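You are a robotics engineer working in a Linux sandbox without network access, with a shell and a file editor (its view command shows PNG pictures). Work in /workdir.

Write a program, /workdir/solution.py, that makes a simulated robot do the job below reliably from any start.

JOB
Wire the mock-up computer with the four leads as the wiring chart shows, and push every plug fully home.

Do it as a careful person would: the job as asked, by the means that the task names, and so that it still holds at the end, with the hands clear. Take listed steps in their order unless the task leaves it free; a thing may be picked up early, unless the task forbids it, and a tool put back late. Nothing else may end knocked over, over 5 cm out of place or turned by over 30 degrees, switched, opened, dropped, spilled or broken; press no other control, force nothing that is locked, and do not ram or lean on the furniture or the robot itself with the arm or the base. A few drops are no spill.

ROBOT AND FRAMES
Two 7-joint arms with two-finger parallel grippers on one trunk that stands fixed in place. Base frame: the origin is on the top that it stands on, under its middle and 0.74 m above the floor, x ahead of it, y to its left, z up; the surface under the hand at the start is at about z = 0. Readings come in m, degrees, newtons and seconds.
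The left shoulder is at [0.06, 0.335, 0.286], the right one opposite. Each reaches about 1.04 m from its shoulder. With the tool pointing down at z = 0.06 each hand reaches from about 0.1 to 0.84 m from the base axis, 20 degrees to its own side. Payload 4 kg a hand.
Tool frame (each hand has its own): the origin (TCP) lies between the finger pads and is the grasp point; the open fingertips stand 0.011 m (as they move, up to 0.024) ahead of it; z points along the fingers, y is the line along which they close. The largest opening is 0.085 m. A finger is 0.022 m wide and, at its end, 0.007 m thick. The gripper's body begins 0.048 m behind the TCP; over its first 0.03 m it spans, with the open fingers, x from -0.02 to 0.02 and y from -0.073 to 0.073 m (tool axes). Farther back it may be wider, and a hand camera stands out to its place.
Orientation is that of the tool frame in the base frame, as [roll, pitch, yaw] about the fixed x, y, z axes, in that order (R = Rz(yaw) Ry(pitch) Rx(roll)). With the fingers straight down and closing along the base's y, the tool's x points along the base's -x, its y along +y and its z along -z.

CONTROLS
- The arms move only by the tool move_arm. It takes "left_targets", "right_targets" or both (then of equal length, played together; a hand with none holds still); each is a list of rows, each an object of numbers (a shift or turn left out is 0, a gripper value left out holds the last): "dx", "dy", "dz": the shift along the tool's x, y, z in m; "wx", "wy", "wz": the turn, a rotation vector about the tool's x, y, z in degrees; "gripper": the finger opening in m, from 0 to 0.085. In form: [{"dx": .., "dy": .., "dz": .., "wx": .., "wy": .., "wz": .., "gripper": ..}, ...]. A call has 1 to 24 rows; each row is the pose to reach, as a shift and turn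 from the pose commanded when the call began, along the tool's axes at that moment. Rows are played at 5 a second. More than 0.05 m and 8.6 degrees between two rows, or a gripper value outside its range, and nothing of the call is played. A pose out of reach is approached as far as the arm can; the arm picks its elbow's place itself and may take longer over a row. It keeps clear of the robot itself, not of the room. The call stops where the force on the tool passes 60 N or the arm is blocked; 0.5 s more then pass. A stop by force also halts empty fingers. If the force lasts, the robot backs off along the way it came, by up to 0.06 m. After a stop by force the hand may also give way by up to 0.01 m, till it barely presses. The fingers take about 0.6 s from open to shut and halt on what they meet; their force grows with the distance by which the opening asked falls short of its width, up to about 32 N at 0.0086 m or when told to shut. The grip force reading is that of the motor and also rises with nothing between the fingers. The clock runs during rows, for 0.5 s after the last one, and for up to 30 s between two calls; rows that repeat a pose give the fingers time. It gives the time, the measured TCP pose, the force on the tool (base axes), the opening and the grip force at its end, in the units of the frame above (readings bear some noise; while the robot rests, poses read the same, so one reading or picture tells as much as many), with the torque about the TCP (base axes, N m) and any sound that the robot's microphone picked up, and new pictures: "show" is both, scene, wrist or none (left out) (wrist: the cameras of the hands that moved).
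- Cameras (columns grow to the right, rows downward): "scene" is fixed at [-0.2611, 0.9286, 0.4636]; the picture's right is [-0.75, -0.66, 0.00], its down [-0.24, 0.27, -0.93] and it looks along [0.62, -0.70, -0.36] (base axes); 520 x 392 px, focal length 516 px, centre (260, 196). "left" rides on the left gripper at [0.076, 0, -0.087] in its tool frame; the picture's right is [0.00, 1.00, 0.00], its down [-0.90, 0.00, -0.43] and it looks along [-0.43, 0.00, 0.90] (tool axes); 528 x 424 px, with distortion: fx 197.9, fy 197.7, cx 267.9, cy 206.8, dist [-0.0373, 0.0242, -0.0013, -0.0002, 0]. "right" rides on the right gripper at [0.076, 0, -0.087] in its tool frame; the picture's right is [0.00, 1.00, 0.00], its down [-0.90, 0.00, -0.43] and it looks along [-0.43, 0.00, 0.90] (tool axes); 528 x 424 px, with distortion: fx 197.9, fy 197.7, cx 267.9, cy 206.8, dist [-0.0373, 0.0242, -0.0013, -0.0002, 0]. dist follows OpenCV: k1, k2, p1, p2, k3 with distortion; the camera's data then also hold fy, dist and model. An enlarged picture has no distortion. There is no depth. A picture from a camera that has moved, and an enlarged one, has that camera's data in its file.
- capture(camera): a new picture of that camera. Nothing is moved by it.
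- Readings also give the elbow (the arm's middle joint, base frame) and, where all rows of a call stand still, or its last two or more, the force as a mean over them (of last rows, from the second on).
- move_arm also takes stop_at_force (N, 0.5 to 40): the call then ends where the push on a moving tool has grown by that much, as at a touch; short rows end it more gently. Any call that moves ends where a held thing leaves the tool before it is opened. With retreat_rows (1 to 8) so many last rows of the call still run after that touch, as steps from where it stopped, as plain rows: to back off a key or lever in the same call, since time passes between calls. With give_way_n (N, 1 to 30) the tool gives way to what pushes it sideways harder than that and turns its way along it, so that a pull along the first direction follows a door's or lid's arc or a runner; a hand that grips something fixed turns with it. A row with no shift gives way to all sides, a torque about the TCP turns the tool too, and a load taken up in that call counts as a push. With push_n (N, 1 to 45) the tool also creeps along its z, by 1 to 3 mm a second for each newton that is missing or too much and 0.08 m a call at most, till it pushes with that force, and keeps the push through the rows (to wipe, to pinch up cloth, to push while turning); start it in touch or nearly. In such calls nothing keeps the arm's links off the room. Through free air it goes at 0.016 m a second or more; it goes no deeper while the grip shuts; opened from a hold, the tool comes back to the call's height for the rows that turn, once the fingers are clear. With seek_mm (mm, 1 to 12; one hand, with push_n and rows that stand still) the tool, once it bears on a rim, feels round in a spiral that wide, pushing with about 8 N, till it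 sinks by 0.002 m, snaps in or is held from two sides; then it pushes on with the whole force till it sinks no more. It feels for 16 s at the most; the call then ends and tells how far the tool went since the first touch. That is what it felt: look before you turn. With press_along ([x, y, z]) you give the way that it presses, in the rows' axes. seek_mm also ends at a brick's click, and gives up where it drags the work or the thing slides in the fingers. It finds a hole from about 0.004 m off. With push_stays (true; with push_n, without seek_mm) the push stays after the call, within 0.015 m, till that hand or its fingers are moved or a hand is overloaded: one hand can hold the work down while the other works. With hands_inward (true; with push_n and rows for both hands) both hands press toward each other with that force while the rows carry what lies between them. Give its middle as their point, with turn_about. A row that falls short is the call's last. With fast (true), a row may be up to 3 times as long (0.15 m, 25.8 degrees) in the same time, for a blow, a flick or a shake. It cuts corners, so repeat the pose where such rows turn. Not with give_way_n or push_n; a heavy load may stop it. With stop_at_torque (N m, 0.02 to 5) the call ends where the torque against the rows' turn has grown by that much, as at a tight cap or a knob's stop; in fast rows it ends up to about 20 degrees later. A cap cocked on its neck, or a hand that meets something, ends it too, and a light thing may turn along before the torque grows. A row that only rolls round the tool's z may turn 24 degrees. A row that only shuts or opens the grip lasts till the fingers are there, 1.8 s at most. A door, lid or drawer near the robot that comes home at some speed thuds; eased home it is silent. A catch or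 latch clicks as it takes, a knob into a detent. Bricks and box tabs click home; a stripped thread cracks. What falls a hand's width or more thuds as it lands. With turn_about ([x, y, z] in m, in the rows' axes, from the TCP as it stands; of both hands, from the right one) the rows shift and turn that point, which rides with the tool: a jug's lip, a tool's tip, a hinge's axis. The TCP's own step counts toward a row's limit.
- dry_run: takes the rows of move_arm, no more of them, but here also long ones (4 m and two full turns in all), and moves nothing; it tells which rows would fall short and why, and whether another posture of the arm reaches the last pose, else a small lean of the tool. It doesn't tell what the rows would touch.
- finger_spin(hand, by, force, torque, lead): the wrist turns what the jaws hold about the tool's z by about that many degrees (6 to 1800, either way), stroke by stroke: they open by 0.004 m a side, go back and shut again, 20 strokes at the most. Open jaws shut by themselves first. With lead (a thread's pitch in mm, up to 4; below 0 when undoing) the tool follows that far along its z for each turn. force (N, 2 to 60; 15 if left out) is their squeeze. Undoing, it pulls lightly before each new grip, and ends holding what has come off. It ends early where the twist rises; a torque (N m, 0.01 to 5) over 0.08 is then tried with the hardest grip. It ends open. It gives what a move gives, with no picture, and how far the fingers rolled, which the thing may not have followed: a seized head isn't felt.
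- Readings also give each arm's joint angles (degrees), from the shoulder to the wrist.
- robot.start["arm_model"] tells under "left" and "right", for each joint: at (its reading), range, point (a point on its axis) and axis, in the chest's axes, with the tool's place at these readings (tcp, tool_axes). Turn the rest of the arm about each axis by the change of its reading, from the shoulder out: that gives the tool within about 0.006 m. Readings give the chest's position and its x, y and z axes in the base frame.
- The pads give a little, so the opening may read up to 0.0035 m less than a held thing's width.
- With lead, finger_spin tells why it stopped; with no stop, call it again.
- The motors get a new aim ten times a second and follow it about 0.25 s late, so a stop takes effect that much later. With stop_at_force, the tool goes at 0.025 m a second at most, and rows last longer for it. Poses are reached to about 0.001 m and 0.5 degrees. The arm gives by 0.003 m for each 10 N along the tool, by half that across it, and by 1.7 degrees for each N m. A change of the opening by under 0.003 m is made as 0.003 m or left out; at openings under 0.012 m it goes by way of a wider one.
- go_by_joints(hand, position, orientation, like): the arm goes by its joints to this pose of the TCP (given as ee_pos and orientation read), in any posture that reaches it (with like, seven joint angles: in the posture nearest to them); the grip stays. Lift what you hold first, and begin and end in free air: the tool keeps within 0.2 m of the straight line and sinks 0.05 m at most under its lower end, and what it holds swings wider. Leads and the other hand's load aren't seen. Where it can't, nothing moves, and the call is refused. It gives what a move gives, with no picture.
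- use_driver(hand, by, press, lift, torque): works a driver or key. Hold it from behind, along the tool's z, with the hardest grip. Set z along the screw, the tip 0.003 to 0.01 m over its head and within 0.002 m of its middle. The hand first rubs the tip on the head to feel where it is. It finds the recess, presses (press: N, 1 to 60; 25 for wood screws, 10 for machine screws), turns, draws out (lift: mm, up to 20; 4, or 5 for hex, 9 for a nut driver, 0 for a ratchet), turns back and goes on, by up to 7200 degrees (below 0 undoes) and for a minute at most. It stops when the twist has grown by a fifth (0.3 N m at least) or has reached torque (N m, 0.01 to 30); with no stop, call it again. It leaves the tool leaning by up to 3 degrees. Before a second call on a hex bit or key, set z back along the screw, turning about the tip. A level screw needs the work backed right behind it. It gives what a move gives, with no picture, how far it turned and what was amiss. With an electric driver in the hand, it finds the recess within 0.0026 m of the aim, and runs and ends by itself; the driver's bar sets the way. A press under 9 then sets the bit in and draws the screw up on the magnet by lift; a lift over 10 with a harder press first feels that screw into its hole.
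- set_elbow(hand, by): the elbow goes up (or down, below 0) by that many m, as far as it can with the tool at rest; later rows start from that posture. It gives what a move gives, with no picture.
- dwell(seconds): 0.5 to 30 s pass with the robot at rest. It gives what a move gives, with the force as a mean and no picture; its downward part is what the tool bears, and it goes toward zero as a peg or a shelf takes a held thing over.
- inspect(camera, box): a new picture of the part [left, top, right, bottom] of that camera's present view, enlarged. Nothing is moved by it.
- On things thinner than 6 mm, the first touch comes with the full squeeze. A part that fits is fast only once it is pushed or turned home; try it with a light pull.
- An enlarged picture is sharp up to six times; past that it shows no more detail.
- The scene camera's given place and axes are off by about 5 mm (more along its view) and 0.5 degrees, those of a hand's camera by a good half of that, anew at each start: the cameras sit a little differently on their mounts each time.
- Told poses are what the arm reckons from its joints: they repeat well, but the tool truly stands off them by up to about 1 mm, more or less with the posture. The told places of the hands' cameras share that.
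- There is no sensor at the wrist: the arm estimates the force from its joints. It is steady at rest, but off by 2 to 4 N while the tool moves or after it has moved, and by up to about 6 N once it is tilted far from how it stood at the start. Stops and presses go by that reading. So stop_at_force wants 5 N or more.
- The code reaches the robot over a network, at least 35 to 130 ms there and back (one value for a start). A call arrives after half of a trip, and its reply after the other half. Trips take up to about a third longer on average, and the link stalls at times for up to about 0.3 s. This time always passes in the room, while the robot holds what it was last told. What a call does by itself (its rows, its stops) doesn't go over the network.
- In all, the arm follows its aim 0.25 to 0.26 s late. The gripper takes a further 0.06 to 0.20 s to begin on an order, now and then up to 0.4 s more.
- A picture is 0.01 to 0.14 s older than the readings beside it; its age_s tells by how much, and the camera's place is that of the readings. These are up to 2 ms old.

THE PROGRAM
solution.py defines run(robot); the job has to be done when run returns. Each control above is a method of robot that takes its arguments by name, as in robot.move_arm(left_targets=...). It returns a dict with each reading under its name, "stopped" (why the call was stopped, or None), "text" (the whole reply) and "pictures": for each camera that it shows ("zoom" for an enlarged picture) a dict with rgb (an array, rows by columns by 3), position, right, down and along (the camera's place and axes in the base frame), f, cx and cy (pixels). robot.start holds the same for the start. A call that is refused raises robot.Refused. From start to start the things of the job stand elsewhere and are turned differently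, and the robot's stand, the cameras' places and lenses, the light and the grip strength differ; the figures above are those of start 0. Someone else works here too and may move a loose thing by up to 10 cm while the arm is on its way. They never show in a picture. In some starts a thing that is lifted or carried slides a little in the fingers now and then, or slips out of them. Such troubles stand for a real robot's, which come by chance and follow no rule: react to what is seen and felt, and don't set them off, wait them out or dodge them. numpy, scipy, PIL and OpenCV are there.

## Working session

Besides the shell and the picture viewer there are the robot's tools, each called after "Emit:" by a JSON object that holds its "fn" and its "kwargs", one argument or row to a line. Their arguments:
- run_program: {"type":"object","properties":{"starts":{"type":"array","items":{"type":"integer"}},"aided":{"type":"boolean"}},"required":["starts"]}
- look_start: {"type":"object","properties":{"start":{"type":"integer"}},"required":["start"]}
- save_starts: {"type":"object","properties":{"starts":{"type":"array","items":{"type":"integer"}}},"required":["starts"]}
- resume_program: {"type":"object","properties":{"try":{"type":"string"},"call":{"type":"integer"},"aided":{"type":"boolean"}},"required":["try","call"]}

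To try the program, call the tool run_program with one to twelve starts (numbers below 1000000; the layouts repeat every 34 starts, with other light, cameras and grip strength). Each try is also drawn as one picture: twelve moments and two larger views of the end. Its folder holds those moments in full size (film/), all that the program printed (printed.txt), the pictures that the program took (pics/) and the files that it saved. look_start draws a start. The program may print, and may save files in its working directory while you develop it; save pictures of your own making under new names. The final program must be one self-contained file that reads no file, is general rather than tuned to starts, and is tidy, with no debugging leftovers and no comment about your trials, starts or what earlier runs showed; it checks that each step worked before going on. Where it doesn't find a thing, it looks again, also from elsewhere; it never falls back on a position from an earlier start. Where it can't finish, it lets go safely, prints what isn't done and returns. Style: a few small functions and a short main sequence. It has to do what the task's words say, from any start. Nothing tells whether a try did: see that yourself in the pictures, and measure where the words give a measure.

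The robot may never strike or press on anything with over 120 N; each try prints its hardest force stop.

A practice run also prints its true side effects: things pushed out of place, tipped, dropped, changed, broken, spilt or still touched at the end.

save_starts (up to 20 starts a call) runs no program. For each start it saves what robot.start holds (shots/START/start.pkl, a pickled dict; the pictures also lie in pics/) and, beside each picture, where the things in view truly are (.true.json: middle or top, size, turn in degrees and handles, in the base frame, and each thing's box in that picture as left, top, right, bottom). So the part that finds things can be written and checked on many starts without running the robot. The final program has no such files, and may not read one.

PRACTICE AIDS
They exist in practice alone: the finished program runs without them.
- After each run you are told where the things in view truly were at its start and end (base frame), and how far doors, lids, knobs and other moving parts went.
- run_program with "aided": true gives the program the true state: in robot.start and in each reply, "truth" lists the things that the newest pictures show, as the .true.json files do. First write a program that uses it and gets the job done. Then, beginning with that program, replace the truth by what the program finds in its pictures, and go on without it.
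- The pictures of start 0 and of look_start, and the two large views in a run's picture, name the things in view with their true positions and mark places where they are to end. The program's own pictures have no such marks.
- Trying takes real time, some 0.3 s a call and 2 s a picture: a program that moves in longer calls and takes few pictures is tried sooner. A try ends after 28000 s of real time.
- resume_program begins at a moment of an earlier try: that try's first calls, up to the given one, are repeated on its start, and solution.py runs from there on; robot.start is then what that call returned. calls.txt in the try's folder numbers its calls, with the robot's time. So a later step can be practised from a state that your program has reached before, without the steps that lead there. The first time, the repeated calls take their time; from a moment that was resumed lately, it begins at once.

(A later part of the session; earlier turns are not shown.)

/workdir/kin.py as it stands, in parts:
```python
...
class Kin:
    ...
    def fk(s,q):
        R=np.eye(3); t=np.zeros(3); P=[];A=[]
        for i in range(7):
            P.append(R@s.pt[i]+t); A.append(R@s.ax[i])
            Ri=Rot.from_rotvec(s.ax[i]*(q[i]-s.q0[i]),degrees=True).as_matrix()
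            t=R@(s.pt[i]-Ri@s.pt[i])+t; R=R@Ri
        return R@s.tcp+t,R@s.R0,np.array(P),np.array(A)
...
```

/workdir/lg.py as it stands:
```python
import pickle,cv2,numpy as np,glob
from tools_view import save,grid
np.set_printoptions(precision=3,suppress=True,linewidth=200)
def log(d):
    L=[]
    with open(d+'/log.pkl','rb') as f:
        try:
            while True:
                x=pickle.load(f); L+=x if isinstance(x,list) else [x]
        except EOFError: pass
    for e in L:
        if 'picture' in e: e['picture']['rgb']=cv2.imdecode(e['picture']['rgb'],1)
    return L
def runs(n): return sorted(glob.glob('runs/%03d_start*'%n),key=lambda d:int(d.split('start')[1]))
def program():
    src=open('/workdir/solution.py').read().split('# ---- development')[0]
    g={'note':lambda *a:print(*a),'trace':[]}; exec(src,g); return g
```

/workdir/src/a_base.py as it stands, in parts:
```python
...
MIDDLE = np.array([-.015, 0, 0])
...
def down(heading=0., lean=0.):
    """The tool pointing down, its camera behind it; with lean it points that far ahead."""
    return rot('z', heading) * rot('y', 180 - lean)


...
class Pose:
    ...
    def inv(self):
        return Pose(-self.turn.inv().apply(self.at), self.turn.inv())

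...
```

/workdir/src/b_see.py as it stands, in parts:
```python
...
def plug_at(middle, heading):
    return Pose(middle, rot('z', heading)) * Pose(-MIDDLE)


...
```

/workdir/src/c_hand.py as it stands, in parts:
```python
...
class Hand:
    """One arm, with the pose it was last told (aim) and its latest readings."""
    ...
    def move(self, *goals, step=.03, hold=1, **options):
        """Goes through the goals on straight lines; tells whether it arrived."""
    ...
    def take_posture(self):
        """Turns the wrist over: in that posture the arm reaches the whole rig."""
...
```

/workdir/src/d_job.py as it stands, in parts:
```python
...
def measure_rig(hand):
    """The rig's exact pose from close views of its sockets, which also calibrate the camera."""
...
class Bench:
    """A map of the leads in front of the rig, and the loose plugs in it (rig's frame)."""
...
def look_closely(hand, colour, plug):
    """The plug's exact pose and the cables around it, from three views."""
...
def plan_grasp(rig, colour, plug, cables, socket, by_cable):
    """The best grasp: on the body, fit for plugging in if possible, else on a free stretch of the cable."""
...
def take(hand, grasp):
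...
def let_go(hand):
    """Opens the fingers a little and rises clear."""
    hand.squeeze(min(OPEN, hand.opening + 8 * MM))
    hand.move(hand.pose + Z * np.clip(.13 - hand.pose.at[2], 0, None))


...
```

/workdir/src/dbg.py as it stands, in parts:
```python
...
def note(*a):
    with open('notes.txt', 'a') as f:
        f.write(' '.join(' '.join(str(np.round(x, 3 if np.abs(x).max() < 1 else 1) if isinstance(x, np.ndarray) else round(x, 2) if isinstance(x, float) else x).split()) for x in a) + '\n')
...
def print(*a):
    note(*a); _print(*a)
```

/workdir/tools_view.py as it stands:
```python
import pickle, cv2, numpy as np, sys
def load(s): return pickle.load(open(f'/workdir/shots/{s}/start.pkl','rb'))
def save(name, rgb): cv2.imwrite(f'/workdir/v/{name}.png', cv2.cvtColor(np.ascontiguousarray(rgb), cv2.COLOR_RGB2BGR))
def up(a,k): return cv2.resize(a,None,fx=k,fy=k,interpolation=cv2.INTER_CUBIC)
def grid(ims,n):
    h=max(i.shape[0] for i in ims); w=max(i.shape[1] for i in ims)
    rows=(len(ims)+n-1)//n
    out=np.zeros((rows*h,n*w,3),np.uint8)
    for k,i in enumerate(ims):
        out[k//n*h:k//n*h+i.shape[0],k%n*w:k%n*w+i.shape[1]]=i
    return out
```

View /workdir/v/s.png

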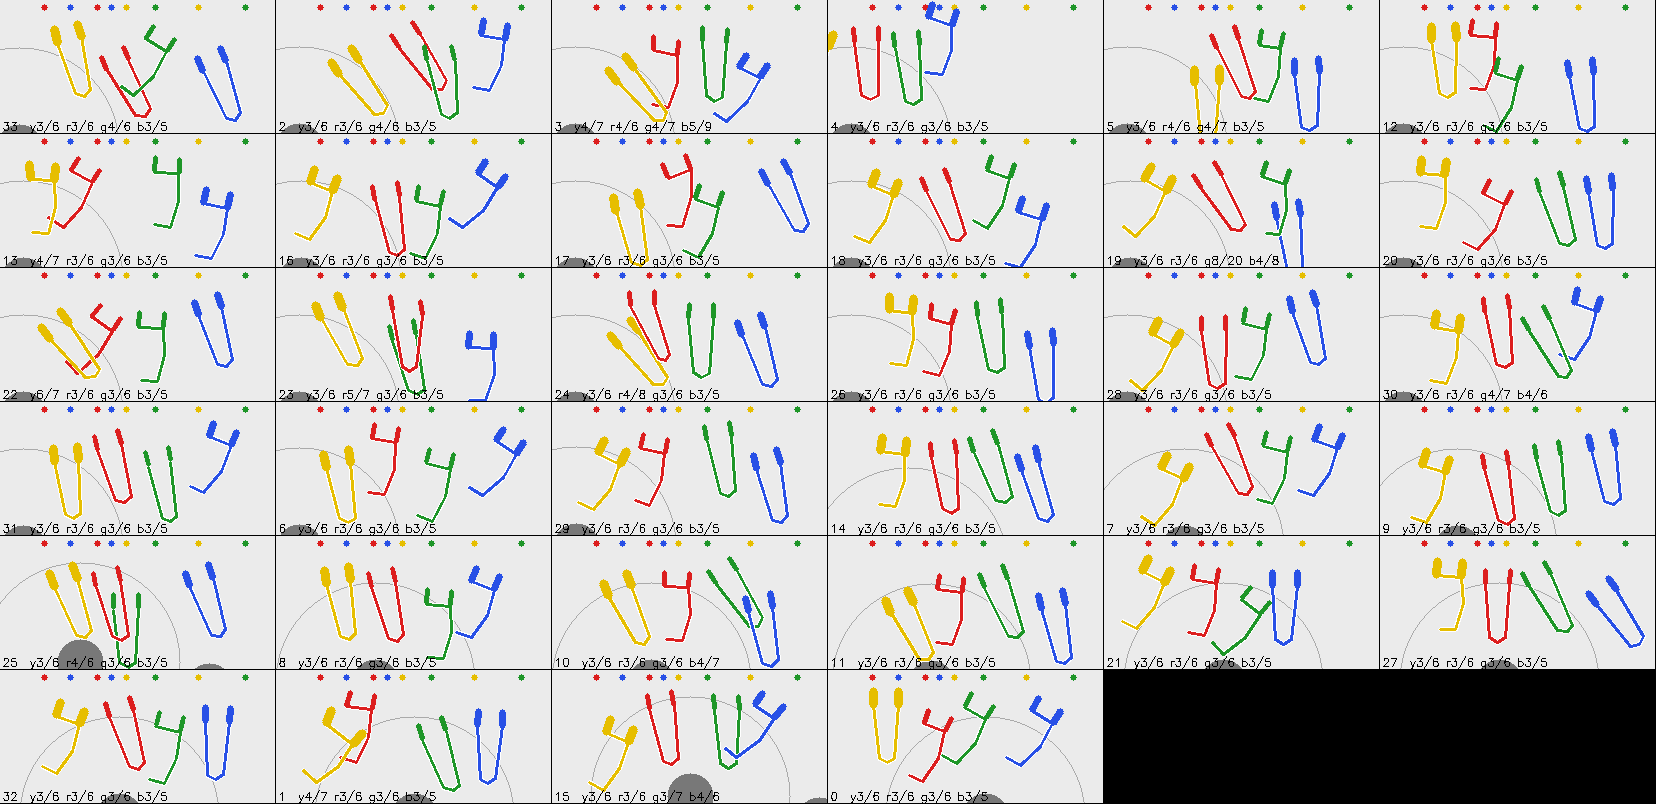

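```bash
cd /workdir && cat > src/e6.py <<'E'

def run(robot):
    hand = Hand(robot,'left')
    right=Hand(robot,'right'); right.move(Pose([.25,-.5,.42],down(-40)))
    hand.take_posture()
    rig=measure_rig(hand)
    bench=Bench(hand,rig,set(),np.zeros(3))
    colour='blue'
    plug,cables=look_closely(hand,colour,rig*bench.plugs[colour][1])
    held=take(hand,plan_grasp(rig,colour,plug,cables,None,False))
    n=[0]
    def snap(tag):
        r=robot.capture(camera='scene'); n[0]+=1
        cv2.imwrite('e%02d.png'%n[0],r['pictures']['scene']['rgb'][...,::-1])
        at=(hand.pose*held)(MIDDLE)
        T=[t for t in r['truth'] if 'blue usb' in t['name']]
        note(tag,at,[( np.round((np.array(t['centre'])-at)*1000).astype(int).tolist(),t.get('yaw'),t.get('tilt')) for t in T if 'plug' in t['name']],[np.round((np.array(t['corners'])-at)*1000).astype(int).tolist() for t in T if 'lead' in t['name']])
    base=hand.pose
    for z in (.06,.12,.18,.24,.3,.36):
        hand.move(base+z*Z); snap('up')
    spot=rig*plug_at([-.07,-.1,.006],0)*held.inv()
    hand.move(spot+.36*Z); snap('over')
    for z in (.3,.24,.18,.12,.06,.002):
        hand.move(spot+z*Z); snap('down')
    let_go(hand); snap('free')
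    Bench(hand,rig,set(),np.zeros(3))
E
cat src/a_base.py src/b_see.py src/c_hand.py src/d_job.py src/e6.py src/dbg.py > solution.py
```

```text
(no output)
```

Emit:
{"fn": "run_program", "kwargs": {
  "starts": [25],
  "aided": true
}}

```text
start 25: the program ran to its end; ended at 98 s after 71 calls; force stops 0; side effects: none; picture: runs/018_start25/film.png
truly, at the start (base frame, m): yellow video lead middle [0.192, 0.348, 0.003]; yellow video plug middle [0.278, 0.411, 0.006], turned -71.0 degrees; yellow video plug middle [0.299, 0.351, 0.006], turned -71.0 degrees; red power lead middle [0.188, 0.244, 0.004]; red power plug middle [0.28, 0.3, 0.006], turned -77.0 degrees; red power plug middle [0.295, 0.237, 0.006], turned -77.0 degrees; green audio lead middle [0.119, 0.216, 0.003]; green audio plug middle [0.223, 0.249, 0.006], turned -90.0 degrees; green audio plug middle [0.223, 0.185, 0.006], turned -90.0 degrees; blue usb lead middle [0.195, -0.006, 0.003]; blue usb plug middle [0.28, 0.059, 0.005], turned -70.0 degrees; blue usb plug middle [0.302, -0.001, 0.005], turned -70.0 degrees; wiring chart middle [0.548, 0.185, 0.255], turned -90.0 degrees; yellow keycap middle [0.31, -0.19, 0.016], turned -90.0 degrees; red keycap middle [0.26, -0.19, 0.016], turned -90.0 degrees; green key switch middle [0.205, -0.168, 0.019], turned -90.0 degrees
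truly, at the end (base frame, m): yellow video lead middle [0.192, 0.348, 0.003]; yellow video plug middle [0.278, 0.411, 0.006], turned -71.0 degrees; yellow video plug middle [0.299, 0.351, 0.006], turned -71.0 degrees; red power lead middle [0.188, 0.244, 0.004]; red power plug middle [0.28, 0.3, 0.006], turned -77.0 degrees; red power plug middle [0.295, 0.237, 0.006], turned -77.0 degrees; green audio lead middle [0.119, 0.216, 0.003]; green audio plug middle [0.223, 0.249, 0.006], turned -90.0 degrees; green audio plug middle [0.223, 0.185, 0.006], turned -90.0 degrees; blue usb lead middle [0.18, 0.11, 0.003]; blue usb plug middle [0.296, 0.087, 0.006], turned -115.0 degrees; blue usb plug middle [0.228, 0.019, 0.005], turned -125.0 degrees; green key switch middle [0.205, -0.168, 0.019], turned -90.0 degrees; red keycap middle [0.26, -0.19, 0.016], turned -90.0 degrees; yellow keycap middle [0.31, -0.19, 0.016], turned -90.0 degrees; red key switch middle [0.205, -0.195, 0.019], turned -90.0 degrees
```

```bash
cd /workdir && grep "^up\|^over\|^down\|^free" runs/018_start25/notes.txt | sed 's/, /,/g' | cut -c1-200; python - <<'E'
from lg import *
ims=[cv2.imread(f)[40:392,60:460,::-1] for f in sorted(glob.glob('runs/018_start25/e*.png'))]
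save('s',grid(ims[1:13],4))
E
```

```text
up [0.281 0.058 0.063] [([-1,0,2],-69.0,90),([21,-59,-58],-70.0,90)] [[[-1,-67,-58],[-23,-9,3],[-144,-50,-48],[-127,-93,-61]]]
up [0.281 0.059 0.123] [([-1,0,2],-69.0,90),([23,-63,-114],-77.0,90)] [[[0,-68,-114],[-22,-8,2],[-142,-43,-65],[-131,-72,-93]]]
up [0.281 0.059 0.183] [([-1,-1,2],-69.0,90),([26,-67,-170],-122.0,75)] [[[4,-70,-164],[-23,-9,2],[-132,-42,-79],[-124,-62,-112]]]
up [0.281 0.059 0.243] [([-1,-1,3],-69.0,90),([28,-66,-226],-163.0,60)] [[[-22,-9,3],[-112,-31,-93],[-111,-41,-122],[8,-66,-215]]]
up [0.281 0.059 0.303] [([-2,0,2],-69.0,90),([11,-63,-280],148.0,36)] [[[-23,-9,2],[-90,-19,-107],[-90,-20,-118],[-2,-60,-262]]]
up [0.281 0.059 0.363] [([-1,0,2],-69.0,90),([-119,-15,-310],114.0,9)] [[[-22,-8,2],[-100,4,-135],[-116,-16,-287],[-22,-8,2]]]
over [0.3 0.085 0.366] [([-1,0,2],-90.0,89),([-99,-31,-310],102.0,8)] [[[-24,0,3],[-24,0,3],[-90,16,-139],[-98,-28,-287]]]
down [0.301 0.086 0.306] [([-2,-1,3],-90.0,89),([-95,-21,-281],109.0,13)] [[[-25,-1,3],[-114,44,-113],[-113,30,-151],[-25,-1,3]]]
down [0.3 0.085 0.246] [([-1,0,3],-90.0,89),([-101,-14,-224],123.0,41)] [[[-24,0,3],[-143,69,-78],[-147,58,-112],[-24,0,3]]]
down [0.299 0.086 0.186] [([-1,0,2],-90.0,89),([-102,-19,-172],154.0,70)] [[[-24,0,3],[-159,73,-57],[-166,53,-101],[-24,0,3]]]
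down [0.299 0.086 0.127] [([0,0,2],-90.0,89),([-92,-36,-118],-146.0,90)] [[[-23,-1,2],[-148,86,-48],[-160,69,-81],[-108,-20,-119]]]
down [0.3 0.086 0.066] [([-1,-1,2],-90.0,89),([-72,-67,-61],-125.0,90)] [[[-24,-1,3],[-143,70,-49],[-167,33,-63],[-91,-54,-61]]]
down [0.3 0.086 0.008] [([-2,-1,2],-90.0,88),([-72,-67,-3],-125.0,90)] [[[-25,-1,3],[-148,72,-6],[-175,33,-6],[-91,-54,-3]]]
free [0.3 0.085 0.108] [([-4,2,-102],-115.0,87),([-72,-66,-103],-125.0,90)] [[[-25,12,-101],[-146,79,-106],[-177,37,-106],[-91,-53,-103]]]
```

View /workdir/v/s.png

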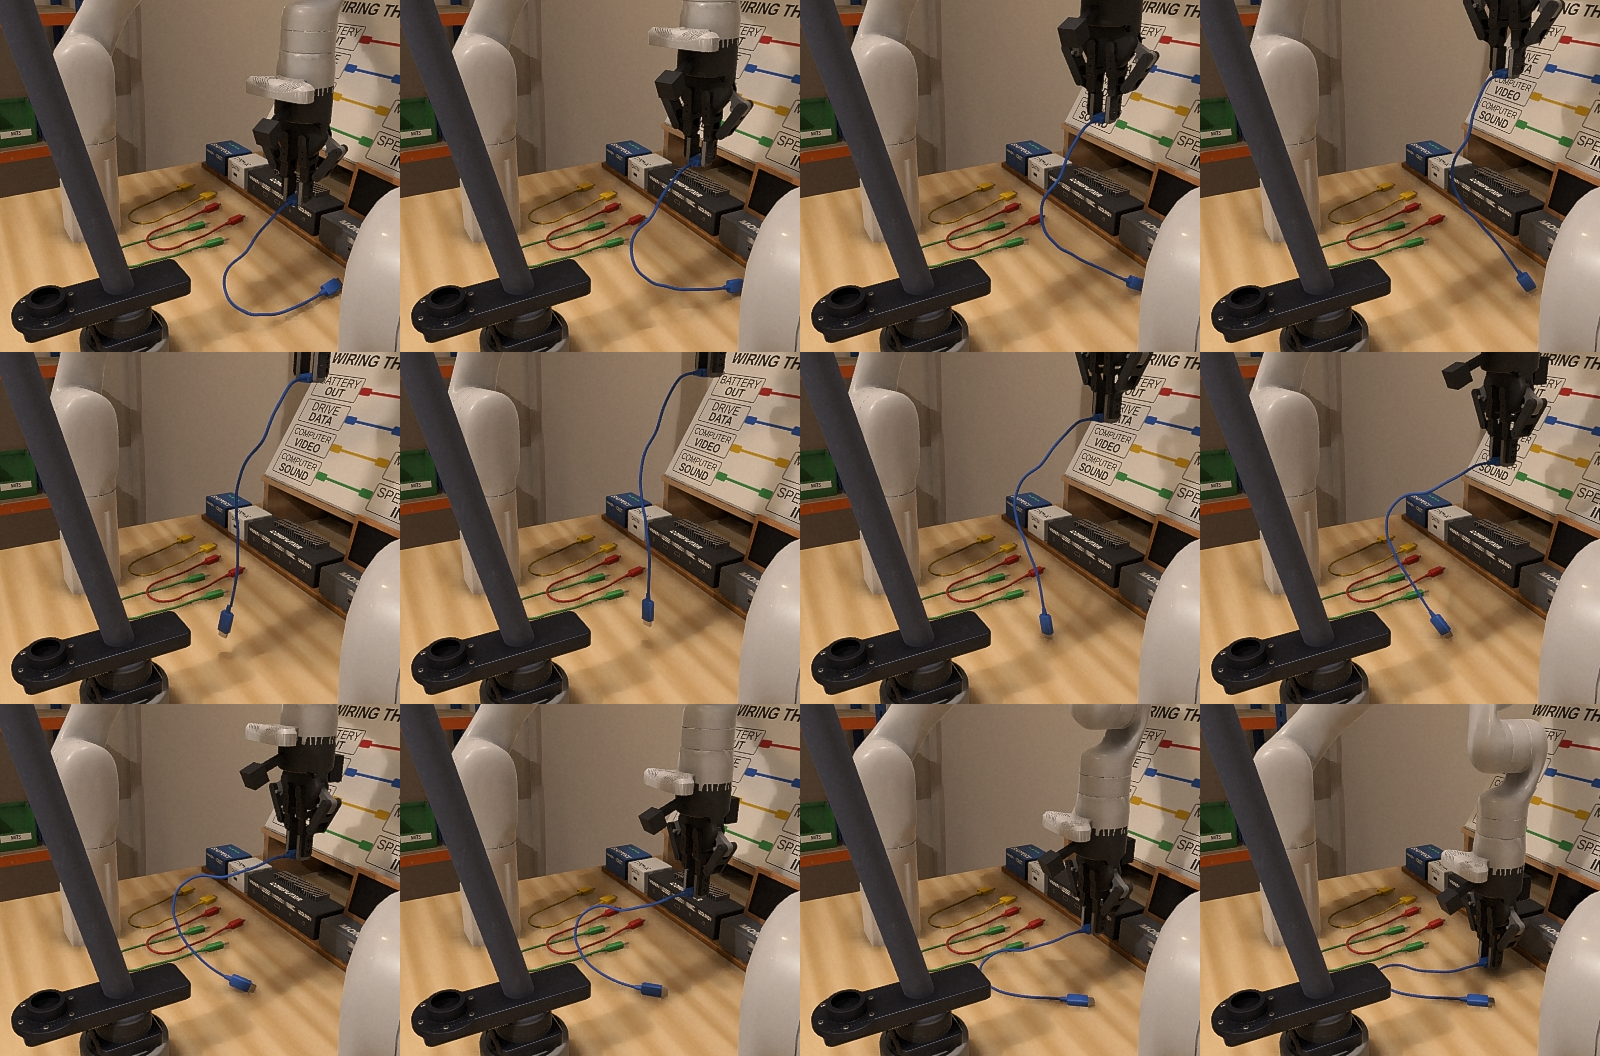

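```bash
cd /workdir && cat > k2.py <<'E'
from kin import *
from scipy.optimize import least_squares
K=Kin(S,'left')
lo=np.array([-172,0,-172,5,-172,-114,-172.]); hi=np.array([172,123,0,143,-90,-5,172.])
def solve(p,R):
    R=R.as_matrix(); best=None
    a=-np.degrees(np.arctan2(p[1]-.33,p[0]-.06))
    for q in ([a-30,35,-55,90,-145,-70,-45-a],):
        def f(q):
            x,Q,_,_=K.fk(q); return np.r_[p-x,.3*Rot.from_matrix(R@Q.T).as_rotvec()]
        r=least_squares(f,np.clip(q,lo+1,hi-1),bounds=(lo,hi),max_nfev=40)
        return np.linalg.norm(r.fun),r.x
if __name__=='__main__':
  ys=np.arange(.65,-.26,-.1)
  for lean in (0,20,35):
    print('lean',lean,'  y',ys.round(2))
    for x in (.5,.44,.38,.3,.22):
        row=[]
        for y in ys:
            R=down(0,lean); p=np.array([x,y,.37])-R.apply([0,0,.021])
            e,q=solve(p,R); row.append('%4d'%(e*1000) if e>.001 else '   .')
        print(x,' '.join(row))
E
python k2.py
```

```text
lean 0   y [ 0.65  0.55  0.45  0.35  0.25  0.15  0.05 -0.05 -0.15 -0.25]
0.5    .   26   18   15   18   28   39    .   29   75
0.44   25   12    5    3    5   25   27   54    8   54
0.38   13    2    3    2    3   18   30   44    4   35
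0.3    3    6    9    .    .    2    6   33   55   16
0.22    1   11    1    .    .    .    .   24   31    3
lean 20   y [ 0.65  0.55  0.45  0.35  0.25  0.15  0.05 -0.05 -0.15 -0.25]
0.5    7    6    3   12   11    4   11   23   38   28
0.44    .    8    5   15   31   12    5   19   33   11
0.38    9    .    7    .    .   22    8   11   20    .
0.3    3    .    2    4    .    .   16    8   14    7
0.22    2    3    .    1    1    2   21    8   15    2
lean 35   y [ 0.65  0.55  0.45  0.35  0.25  0.15  0.05 -0.05 -0.15 -0.25]
0.5   16   10   13   16   34   10    5    6   14    .
0.44    3    2    4    .    .    .   15    2   10   37
0.38    4    1    6    5    3    .   18    3    6   29
0.3    .    .    1    .    1    1    .    2   10    .
0.22    .    2    .    .    1    .    9    3   16    .
```

```bash
cd /workdir && ls && cat build.sh && wc -l src/*.py && cat src/a_base.py src/c_hand.py src/dbg.py
```

```text
build.sh
colstat.py
e1.py
e2.py
geo.py
hand.py
k2.py
kin.py
lay.py
lg.py
m12.pkl
ortho.py
pics
probe_lib.py
runs
sh2.py
shots
show.py
solution.py
src
start0
t1.py
t10.py
t2.py
t3.py
t4.py
t5.py
t6.py
t7.py
t8.py
t9.py
tools_view.py
tr.py
v
vis.py
cd /workdir && cat src/a_base.py src/b_see.py src/c_hand.py src/d_job.py src/dbg.py > solution.py && python -c "import ast;ast.parse(open('solution.py').read())"
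  139 src/a_base.py
  212 src/b_see.py
   93 src/c_hand.py
  403 src/d_job.py
   49 src/dbg.py
   18 src/e3.py
   13 src/e4.py
   19 src/e5.py
   26 src/e6.py
  972 total
"""Wires the mock-up computer with its four leads, using the left arm and the camera on its hand."""
from collections import Counter, namedtuple
from functools import cached_property
from itertools import product

import cv2
import numpy as np
from scipy.optimize import least_squares
from scipy.spatial.transform import Rotation as Rot

MM = 0.001
X, Y, Z = np.eye(3)

# The rig's frame has its origin on the bench under the units' faces, x into them and y to the left.
# A plug's frame has its origin on the front of its body and x along its metal tip.
Lead = namedtuple('Lead', 'width height tip hole loop sockets')
LEADS = {
    'green': Lead(.011, .011, .014, (.0045, .0045), .13, ('COMPUTER SOUND', 'SPEAKER IN')),
    'yellow': Lead(.021, .011, .009, (.0152, .0057), .15, ('COMPUTER VIDEO', 'MONITOR IN')),
    'red': Lead(.012, .012, .009, (.0066, .0066), .18, ('BATTERY OUT', 'COMPUTER POWER')),
    'blue': Lead(.017, .010, .009, (.0132, .0057), .18, ('DRIVE DATA', 'COMPUTER USB')),
}
SOCKET_Y = {'DRIVE DATA': .177, 'MONITOR IN': -.157, 'COMPUTER VIDEO': .031, 'COMPUTER USB': .069,
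            'BATTERY OUT': .244, 'COMPUTER POWER': .107, 'COMPUTER SOUND': -.045, 'SPEAKER IN': -.277}
SOCKET_Z = .034
COLOUR_AT = {name: colour for colour, lead in LEADS.items() for name in lead.sockets}
BODY, RELIEF, CABLE = .0288, .0101, .004
MIDDLE = np.array([-.015, 0, 0])

FINGERTIP = .024
SHOULDER, WRIST, NEAREST = np.array([.06, .335, .286]), .31, .265
POSTURE = [-45, 20, -45, 120, -145, -50, -20]
OPEN, STANDOFF = .085, .035


class Setback(Exception):
    """A step didn't work."""


# ---------------------------------------------------------------- geometry

def rot(axis, degrees):
    return Rot.from_euler(axis, degrees, degrees=True)


def down(heading=0., lean=0.):
    """The tool pointing down, its camera behind it; with lean it points that far ahead."""
    return rot('z', heading) * rot('y', 180 - lean)


def lattice(*axes):
    """All combinations of the values; an axis with a single value takes no dimension."""
    return np.stack(np.meshgrid(*axes, indexing='ij'), -1).squeeze()


def span(low, high, step):
    return low + step * np.arange(round((high - low) / step) + 1)


class Pose:
    def __init__(self, at, turn=Rot.identity()):
        self.at, self.turn = np.array(at, float), turn

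    def __call__(self, points):
        return self.at + np.asarray(points) @ self.turn.as_matrix().T

    def __mul__(self, other):
        return Pose(self(other.at), self.turn * other.turn)

    def __add__(self, shift):
        return Pose(self.at + shift, self.turn)

    def inv(self):
        return Pose(-self.turn.inv().apply(self.at), self.turn.inv())

    def angles(self):
        """Roll, pitch and heading in degrees."""
        return self.turn.as_euler('xyz', degrees=True)


def headroom(tool):
    """How far the tool has to rise so that the wrist isn't too near the shoulder."""
    x, y, z = tool([0, 0, -WRIST]) - SHOULDER
    inside = NEAREST ** 2 - x * x - y * y
    return max(0., np.sqrt(inside) - z) if inside > 0 else 0.


class View:
    """A picture and its camera, corrected for how the camera sits on its mount."""

    def __init__(self, picture, mount, wood=None):
        self.picture, self.wood = picture, wood
        axes = np.array([picture['right'], picture['down'], picture['along']], float)
        self.centre = picture['position'] + mount[:3] @ axes
        self.axes = Rot.from_rotvec(mount[3:]).as_matrix() @ axes

    def project(self, points):
        lens = self.picture
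        x, y, z = np.moveaxis((points - self.centre) @ self.axes.T, -1, 0)
        x, y = x / z, y / z
        k1, k2, p1, p2, k3 = lens.get('dist', np.zeros(5))
        r2 = x * x + y * y
        gain = 1 + r2 * (k1 + r2 * (k2 + r2 * k3))
        u = x * gain + 2 * p1 * x * y + p2 * (r2 + 2 * x * x)
        v = y * gain + 2 * p2 * x * y + p1 * (r2 + 2 * y * y)
        return np.stack([lens['cx'] + lens['f'] * u, lens['cy'] + lens.get('fy', lens['f']) * v], -1)

    def scale(self, point):
        """Pixels to a metre at that point."""
        return self.picture['f'] / ((point - self.centre) @ self.axes[2])

    @cached_property
    def rgb(self):
        return cv2.GaussianBlur(self.picture['rgb'].astype(np.float32), (0, 0), .8)

    @cached_property
    def masks(self):
        """For each lead's colour the pixels that have it, judged against the bench's wood."""
        red, green, blue = np.moveaxis(np.log((self.rgb + 4) / self.wood), -1, 0)
        u, v = green - red, blue - green
        masks = {'red': (u < -.38) & (v > -.3), 'green': (u > .3) & (v < .15),
                 'blue': (u > .2) & (v > .5), 'yellow': (v < -.33) & (u > .15 * v - .1) & (u < .25)}
        return {colour: mask.astype(np.float32) for colour, mask in masks.items()}

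    def tint(self, colour):
        """An image that is high on that colour and about zero on the wood, in light or shade."""
        weights = {'red': (1, -1, 0), 'green': (-1, 1, 0), 'blue': (-.5, -.5, 1), 'yellow': (0, 1, -1)}
        return np.float32(self.rgb / self.wood @ weights[colour])

    def shows(self, colour, points):
        return sample(self.masks[colour], self.project(points))


def sample(image, pixels):
    """The image's values at those pixels; zero outside of it."""
    flat = pixels.reshape(len(pixels), -1, 2).astype(np.float32)
    return cv2.remap(image, flat, None, cv2.INTER_LINEAR).reshape(pixels.shape[:-1] + image.shape[2:])


# ---------------------------------------------------------------- the arm

class Hand:
    """One arm, with the pose it was last told (aim) and its latest readings."""

    def __init__(self, robot, side):
        self.robot, self.side = robot, side
        self.read(robot.start)
        self.aim = self.pose
        self.lens = robot.start['pictures'][side]
        axes = np.transpose([self.lens[key] for key in ('right', 'down', 'along')])
        self.camera = self.pose.inv() * Pose(self.lens['position'], Rot.from_matrix(axes))
        self.mount, self.wood = np.zeros(6), None

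    def read(self, reply):
        turn = rot('xyz', reply[self.side + '_orientation'])
        self.pose = Pose(reply[self.side + '_ee_pos'], turn)
        self.force = np.array(reply[self.side + '_ft_force'])
        self.opening = reply[self.side + '_gripper_width']
        self.snapped = any(line.startswith('heard') and 'snap' in line for line in reply['text'].splitlines())
        self.stopped = reply.get('stopped')

    def play(self, poses, grip=None, **options):
        """Plays the poses as rows; tells whether it got through them."""
        for first in range(0, len(poses), 24):
            steps = [self.aim.inv() * pose for pose in poses[first:first + 24]]
            rows = [dict(zip(('dx', 'dy', 'dz', 'wx', 'wy', 'wz'),
                             np.r_[step.at, step.turn.as_rotvec(degrees=True)].tolist())) for step in steps]
            if grip is not None:
                rows[0]['gripper'] = float(grip)
            self.read(self.robot.move_arm(**{self.side + '_targets': rows}, **options))
            self.aim = self.pose if self.stopped else self.aim * steps[-1]
            if self.stopped:
                return False
        return True

    def move(self, *goals, step=.03, hold=1, **options):
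        """Goes through the goals on straight lines; tells whether it arrived."""
        poses = [self.aim]
        for goal in goals:
            start = poses[-1]
            shift, turn = goal.at - start.at, (goal.turn * start.turn.inv()).as_rotvec()
            count = int(max(np.linalg.norm(shift) / step, np.degrees(np.linalg.norm(turn)) / 7)) + 1
            poses += [Pose(start.at + part * shift, Rot.from_rotvec(part * turn) * start.turn)
                      for part in np.arange(1, count + 1) / count]
        if not self.play(poses[1:] + poses[-1:] * hold, **options):
            return False
        miss = self.aim.inv() * self.pose
        if np.linalg.norm(miss.at) > 7 * MM or miss.turn.magnitude() > np.radians(4):
            return False
        self.aim = self.pose
        return True

    def travel(self, goal, **options):
        """Goes to a pose in free air, or above it, and over the zone that is too near the shoulder."""
        start = self.aim
        turn = (goal.turn * start.turn.inv()).as_rotvec()
        way = [Pose(start.at + part * (goal.at - start.at), Rot.from_rotvec(part * turn) * start.turn)
               for part in np.linspace(0, 1, 2 + int(np.linalg.norm(goal.at - start.at) / .06))[1:]]
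        return self.move(*[pose + headroom(pose) * Z for pose in way], **options)

    def squeeze(self, opening):
        self.play([self.aim] * 4, grip=opening)

    def take_posture(self):
        """Turns the wrist over: in that posture the arm reaches the whole rig."""
        for start, goal in product((.3, .2, .1), (.05, .12, -.02)):
            self.move(Pose([.33, start, .36], down()))
            try:
                self.read(self.robot.go_by_joints(hand=self.side, position=[.33, goal, .33],
                                                  orientation=[180, 0, 180], like=POSTURE))
            except self.robot.Refused:
                continue
            self.aim = self.pose
            return
        raise Setback('the arm found no way into its working posture')

    def look(self, box=None):
        if box is None:
            return View(self.robot.capture(camera=self.side)['pictures'][self.side], self.mount, self.wood)
        return View(self.robot.inspect(camera=self.side, box=box)['pictures']['zoom'], self.mount, self.wood)

    def look_at(self, point, radius):
        """An enlarged picture of what lies within about that radius of the point."""
        camera = self.pose * self.camera
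        right, below, along = camera.turn.as_matrix().T
        view = View(dict(self.lens, position=camera.at, right=right, down=below, along=along), self.mount)
        size = np.array(self.lens['rgb'].shape[1::-1])
        half = np.clip(radius * view.scale(point), 35, 200) * size / size[1]
        middle = np.clip(view.project(point), half, size - half)
        return self.look(np.r_[middle - half, middle + half].round().astype(int).tolist())




# ---- development logging (not part of the final program)
import pickle as _pickle, inspect as _inspect
LIMIT = 520
np.set_printoptions(precision=3, suppress=True, linewidth=200)
_look = Hand.look
def _logged_look(self, box=None):
    view = _look(self, box)
    names = [f.function for f in _inspect.stack(0)[1:6] if f.function not in ('look_at', '<listcomp>')]
    pic = dict(view.picture); pic['rgb'] = cv2.imencode('.png', pic['rgb'])[1]
    with open('log.pkl', 'ab') as f:
        _pickle.dump(dict(tag=names[0], by=names[1], picture=pic, mount=self.mount.copy(), wood=self.wood, at=self.pose.at, turn=self.pose.turn.as_quat(), opening=self.opening, truth=self.robot.truth, call=self.robot.calls), f)
    return view
Hand.look = _logged_look
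class Spy:
    def __init__(self, robot):
        self._robot, self.calls, self.truth, self.last = robot, 0, None, robot.start
        self.start, self.Refused = robot.start, robot.Refused
    def __getattr__(self, name):
        f = getattr(self._robot, name)
        def call(**kw):
            self.calls += 1
            r = f(**kw)
            if 'left_joint angles' in r:
                self.last = r
                why = [l for l in r['text'].splitlines() if 'out of reach' in l]
                who = '<'.join(f.function for f in _inspect.stack(0)[1:7] if f.function not in ('play', 'move', '<genexpr>', '<listcomp>', 'wire', 'work_on', 'run'))[:30]
                with open('moves.txt', 'a') as out:
                    out.write(('%d %.0f %s %s %s q%s f%s o%.1f %s %s\n' % (self.calls, r['time'], who, np.round(np.array(r['left_ee_pos']) * 1000).astype(int).tolist(), np.round((rot('xyz', r['left_orientation']) * down().inv()).as_euler('xyz', degrees=True)).astype(int).tolist(), np.round(r['left_joint angles']).astype(int).tolist(), np.round(r['left_ft_force']).astype(int).tolist(), r['left_gripper_width'] * 1000, why[0][58:200] if why else '', r.get('stopped') or '')).replace(', ', ' '))
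                if why: note('   [call %d %s]' % (self.calls, why[0][58:200]))
            if 'truth' in r: self.truth = r['truth']
            if r.get('stopped'): note('   [call %d stopped: %s]' % (self.calls, r['stopped'][:90]))
            h = [l for l in r['text'].splitlines() if l.startswith('heard') and 'snap' not in l]
            if h: note('   [call %d %s]' % (self.calls, h))
            if self.calls > LIMIT: raise SystemExit
            return r
        return call
_run = run
def run(robot):
    try: _run(Spy(robot))
    except SystemExit: print('LIMIT')
trace = []
def note(*a):
    with open('notes.txt', 'a') as f:
        f.write(' '.join(' '.join(str(np.round(x, 3 if np.abs(x).max() < 1 else 1) if isinstance(x, np.ndarray) else round(x, 2) if isinstance(x, float) else x).split()) for x in a) + '\n')
_print = print
def print(*a):
    note(*a); _print(*a)
```

```bash
cd /workdir && cat src/b_see.py
```

```text
# ---------------------------------------------------------------- seeing the rig

def unit_rim(inner, outer, inset):
    """Points that far inside the bottom, the back and the outer edge of a unit at the end of the rig."""
    across = np.linspace(inner, outer, 9)[1:-1]
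    return ([(0, y, .02 + inset) for y in across] + [(.065 - inset, y, .063) for y in across]
            + [(x, outer - np.sign(outer) * inset, .063) for x in span(.008, .058, .01)])


def match_rig(view, near, reach, step):
    """The rig's pose that best fits its blue battery and its green speaker, and how well (0 to 1)."""
    places = near + lattice(span(-reach[0], reach[0], step), span(-reach[1], reach[1], step), 0).reshape(-1, 1, 3)
    fit = 1
    for colour, edges in (('blue', (.222, .305)), ('green', (-.244, -.309))):
        contrast = [np.sign(inset) * view.shows(colour, places + unit_rim(*edges, inset * MM)).mean(1)
                    for inset in (-12, -8, -4, -1.5, 1.5, 4, 8, 12)]
        fit = fit * np.sqrt(np.clip(2 * np.mean(contrast, 0), 0, 1))
    return Pose(places[fit.argmax(), 0]), fit.max()


def socket_pose(rig, socket):
    return rig * Pose([0, SOCKET_Y[socket], SOCKET_Z])


def match_socket(view, rig, socket, reach):
    """The middle of a socket, a dark hole in a light rim, and how well it matches (0 to 1)."""
    step, rim = .1 * MM, .7 * MM
    wide, high = np.array(LEADS[COLOUR_AT[socket]].hole) / 2

    def patch(margin):
        return lattice(0, span(-wide - margin, wide + margin, step), span(-high - margin, high + margin, step))

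    _, y, z = np.moveaxis(np.abs(patch(MM)), -1, 0)
    beyond = np.hypot(y, z) - wide if wide == high else np.maximum(y - wide, z - high)
    pattern = cv2.GaussianBlur(np.float32((beyond > 0) & (beyond < rim)), (0, 0), 1.2)
    used = np.float32((beyond > -1.5 * MM) & (beyond < rim))
    face = socket_pose(rig, socket)
    grey = sample(view.rgb.mean(2), view.project(face(patch(MM + reach))))
    fit = np.nan_to_num(cv2.matchTemplate(grey, pattern, cv2.TM_CCOEFF_NORMED, mask=used), posinf=0, neginf=0)
    peak = np.array(np.unravel_index(fit.argmax(), fit.shape))
    return face(np.r_[0, peak * step - reach]), fit.max()


def adjust(rough, sightings):
    """The rig's pose and the camera's mounting error that best explain the sockets seen so far."""
    spread = np.r_[2 * MM, 2 * MM, 4 * MM, np.radians([.3] * 3), 6 * MM, 6 * MM, 1.]

    def unpack(values):
        values = values * spread
        return Pose(rough.at + [*values[6:8], 0], rot('z', values[8]) * rough.turn), values[:6]

    def misses(values):
        rig, mount = unpack(values)
        result = [values]
        for socket, picture, pixel in sightings:
            view, point = View(picture, mount), socket_pose(rig, socket).at
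            result.append((view.project(point) - pixel) / view.scale(point) / (.15 * MM))
        return np.concatenate(result)

    return unpack(least_squares(misses, np.zeros(9), loss='soft_l1', f_scale=2).x)


# ---------------------------------------------------------------- seeing plugs and cables

def match_plug(mask, step, width, headings):
    """For a map with cells that far apart: how well a plug's middle fits at each cell, and its heading."""
    cells = lattice(span(-.04, .04, step), span(-.04, .04, step), 0)
    fits = []
    for heading in headings:
        x, y, _ = np.moveaxis(Pose(MIDDLE, rot('z', -heading))(cells), -1, 0)
        y = np.abs(y)
        body = (x < 0) & (x > -BODY) & (y < width / 2)
        tail = (x < -BODY - 2 * MM) & (x > -.048) & (y < 2 * MM)
        front = (x > 3 * MM) & (x < .011) & (y < 5 * MM)
        sides = (x < 0) & (x > -BODY) & (y > width / 2 + 3 * MM) & (y < width / 2 + 7 * MM)
        neck = (x < -BODY - 4 * MM) & (x > -.046) & (y > 6.5 * MM) & (y < .012)
        parts = ((body, .8), (tail, .2), (front, -.3), (sides, -.5), (neck, -.3))
        pattern = sum(weight * part / part.sum() for part, weight in parts)
        fits.append(cv2.filter2D(mask, -1, np.float32(pattern), borderType=cv2.BORDER_CONSTANT))
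    return np.max(fits, 0), np.asarray(headings)[np.argmax(fits, 0)]


def plug_at(middle, heading):
    return Pose(middle, rot('z', heading)) * Pose(-MIDDLE)


def plug_corners(lead):
    """The corners of a plug's body and of its strain relief."""
    def octagon(x, shrink, bevel):
        wide, high = lead.width / 2 - shrink - .15 * MM, lead.height / 2 - shrink - .1 * MM
        return [(x, a * (wide - cut), b * (high - bevel + cut)) for a, b, cut in product((1, -1), (1, -1), (0, bevel))]

    def circle(x, radius):
        return [(x, radius * np.cos(angle), radius * np.sin(angle)) for angle in np.arange(16) * np.pi / 8]

    body = octagon(0, 0, 1.45 * MM) + octagon(2.1 * MM - BODY, 0, 1.45 * MM) + octagon(-BODY, 1.2 * MM, 1.7 * MM)
    return np.array(body), np.array(circle(-BODY, 3.75 * MM) + circle(-BODY - RELIEF, 2.7 * MM))


def outline(view, lead, plug):
    """Points of the plug along its outline in the picture, and the outline's outward directions there."""
    hulls = []
    for corners in plug_corners(lead):
        pixels = np.float32(view.project(plug(corners)))
        order = cv2.convexHull(pixels, returnPoints=False)[:, 0]
        hulls.append((corners[order], pixels[order]))
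    points, outward = [], []
    for (corners, pixels), (_, other) in zip(hulls, hulls[::-1]):
        for a, b, start, end in zip(corners, np.roll(corners, -1, 0), pixels, np.roll(pixels, -1, 0)):
            count = max(1, round(np.linalg.norm(b - a) / MM))
            along = (end - start) / (np.linalg.norm(end - start) + 1e-9)
            for part in (np.arange(count) + .5) / count:
                if cv2.pointPolygonTest(other, (start + part * (end - start)).tolist(), True) < -1.5:
                    points.append(a + part * (b - a))
                    outward.append((along[1], -along[0]))
    return np.array(points), np.array(outward)


def find_edges(view, colour, pixels, outward, reach):
    """Where the colour ends along each of those directions, and whether it does within reach."""
    steps = span(-reach - 3, reach + 3, .5)
    lines = pixels[:, None] + steps[:, None] * outward[:, None]
    tint, mask = sample(view.tint(colour), lines), sample(view.masks[colour], lines)
    drop = (tint[:, 4:-8] - tint[:, 8:-4]) * (mask[:, :-12] > .5) * (mask[:, 12:] < .5)
    steps = steps[6:-6]
    best = (drop * (1 - .4 * np.abs(steps) / reach)).argmax(1)
    peak = drop[np.arange(len(drop)), best]
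    weight = np.clip(drop - peak[:, None] / 2, 0, None) * (np.abs(steps - steps[best, None]) <= 2)
    return pixels + (weight @ steps / (weight.sum(1) + 1e-9))[:, None] * outward, peak > 0


def fit_plug(views, colour, guess, spread, hidden=(0, 0)):
    """The plug's pose that fits its outlines, and the share of them that it explains.

    spread tells how far the guess may be off along (mm) and about (degrees) the plug's axes.
    hidden is a stretch of its length that doesn't show."""
    spread = np.r_[np.array(spread[:3]) * MM, np.radians(spread[3:])]

    def moved(change):
        change = change * spread
        return guess * Pose(MIDDLE + change[:3], Rot.from_rotvec(change[3:])) * Pose(-MIDDLE)

    def misses(change):
        plug = moved(change)
        return np.concatenate([((view.project(plug(points)) - edges) * outward).sum(1) / view.scale(plug.at)
                               for view, points, outward, edges in seen])

    change = np.zeros(6)
    for reach in np.array([5, 3, 1.5, .8, .6]) * MM:
        plug, seen, total = moved(change), [], 0
        for view in views:
            points, outward = outline(view, LEADS[colour], plug)
            edges, found = find_edges(view, colour, view.project(plug(points)), outward, reach * view.scale(plug.at))
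            used = (points[:, 0] <= hidden[0]) | (points[:, 0] >= hidden[1])
            seen.append((view, points[used & found], outward[used & found], edges[used & found]))
            total += used.sum()
        change = least_squares(lambda c: np.r_[np.arcsinh(misses(c) / (.2 * reach)), c], change).x
    return moved(change), (np.abs(misses(change)) < .35 * MM).sum() / total


def measure_plug(views, colour, near):
    """The pose of the plug that lies near that point, from close views, and how well it fits."""
    lead, best = LEADS[colour], []
    for height in span(lead.height / 2, .04, .008):
        cells = lattice(near[0] + span(-.06, .06, MM), near[1] + span(-.06, .06, MM), height)
        mask = np.mean([view.shows(colour, cells) for view in views], 0)
        fit, heading = match_plug(mask, MM, lead.width, span(-180, 172, 8))
        fit -= 5 * np.linalg.norm((cells - near)[..., :2], axis=-1) + 2 * height
        cell = np.unravel_index(fit.argmax(), fit.shape)
        best.append((fit[cell], plug_at(cells[cell], heading[cell])))
    return fit_plug(views, colour, max(best, key=lambda found: found[0])[1], (5, 5, 5, 5, 15, 8))


def in_line_with(view, colour, plug, points, margin):
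    """Whether those points are seen within that margin of the plug's outline."""
    shape = np.zeros(view.rgb.shape[:2], np.float32)
    for corners in plug_corners(LEADS[colour]):
        cv2.fillConvexPoly(shape, cv2.convexHull(np.int32(view.project(plug(corners)).round())), 1)
    size = 2 * round(margin * view.scale(plug.at)) + 1
    return sample(cv2.dilate(shape, np.ones((size, size))), view.project(points)) > .5


def cable_points(views, colour, plug):
    """For each colour, points on the cables around the plug, at the height where the views agree on them."""
    middle = plug([-.04, 0, 0])
    cells = lattice(middle[0] + span(-.06, .06, 2 * MM), middle[1] + span(-.06, .06, 2 * MM), span(-.008, .046, 2 * MM))
    hidden = np.array([in_line_with(view, colour, plug, cells, 1.5 * MM) for view in views])
    points = {}
    for other in LEADS:
        seen = np.array([view.shows(other, cells) > .5 for view in views])
        if other == colour:
            seen &= ~hidden
        solid = (seen | hidden).all(0) & (seen.sum(0) >= 2)
        found = solid.sum(2) >= 2
        points[other] = (cells * solid[..., None]).sum(2)[found] / solid.sum(2)[found, None]
        points[other][points[other][:, 2] < 6 * MM, 2] = CABLE / 2
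    return points


def follow_cable(points, plug):
    """Poses along the first stretch of a plug's own cable."""
    here, ahead = plug([-BODY - RELIEF, 0, 0]), plug.turn.apply(X)
    for _ in range(7):
        guess = here - 8 * MM * ahead
        near = points[np.linalg.norm((points - guess)[:, :2], axis=1) < 6 * MM]
        found = near.mean(0) if len(near) >= 4 else guess
        ahead = ahead + (here - found) * [1, 1, 0] / (8 * MM)
        here, ahead = found, ahead / np.linalg.norm(ahead)
        if len(near) >= 4:
            yield Pose(here, rot('z', np.degrees(np.arctan2(ahead[1], ahead[0]))))
```

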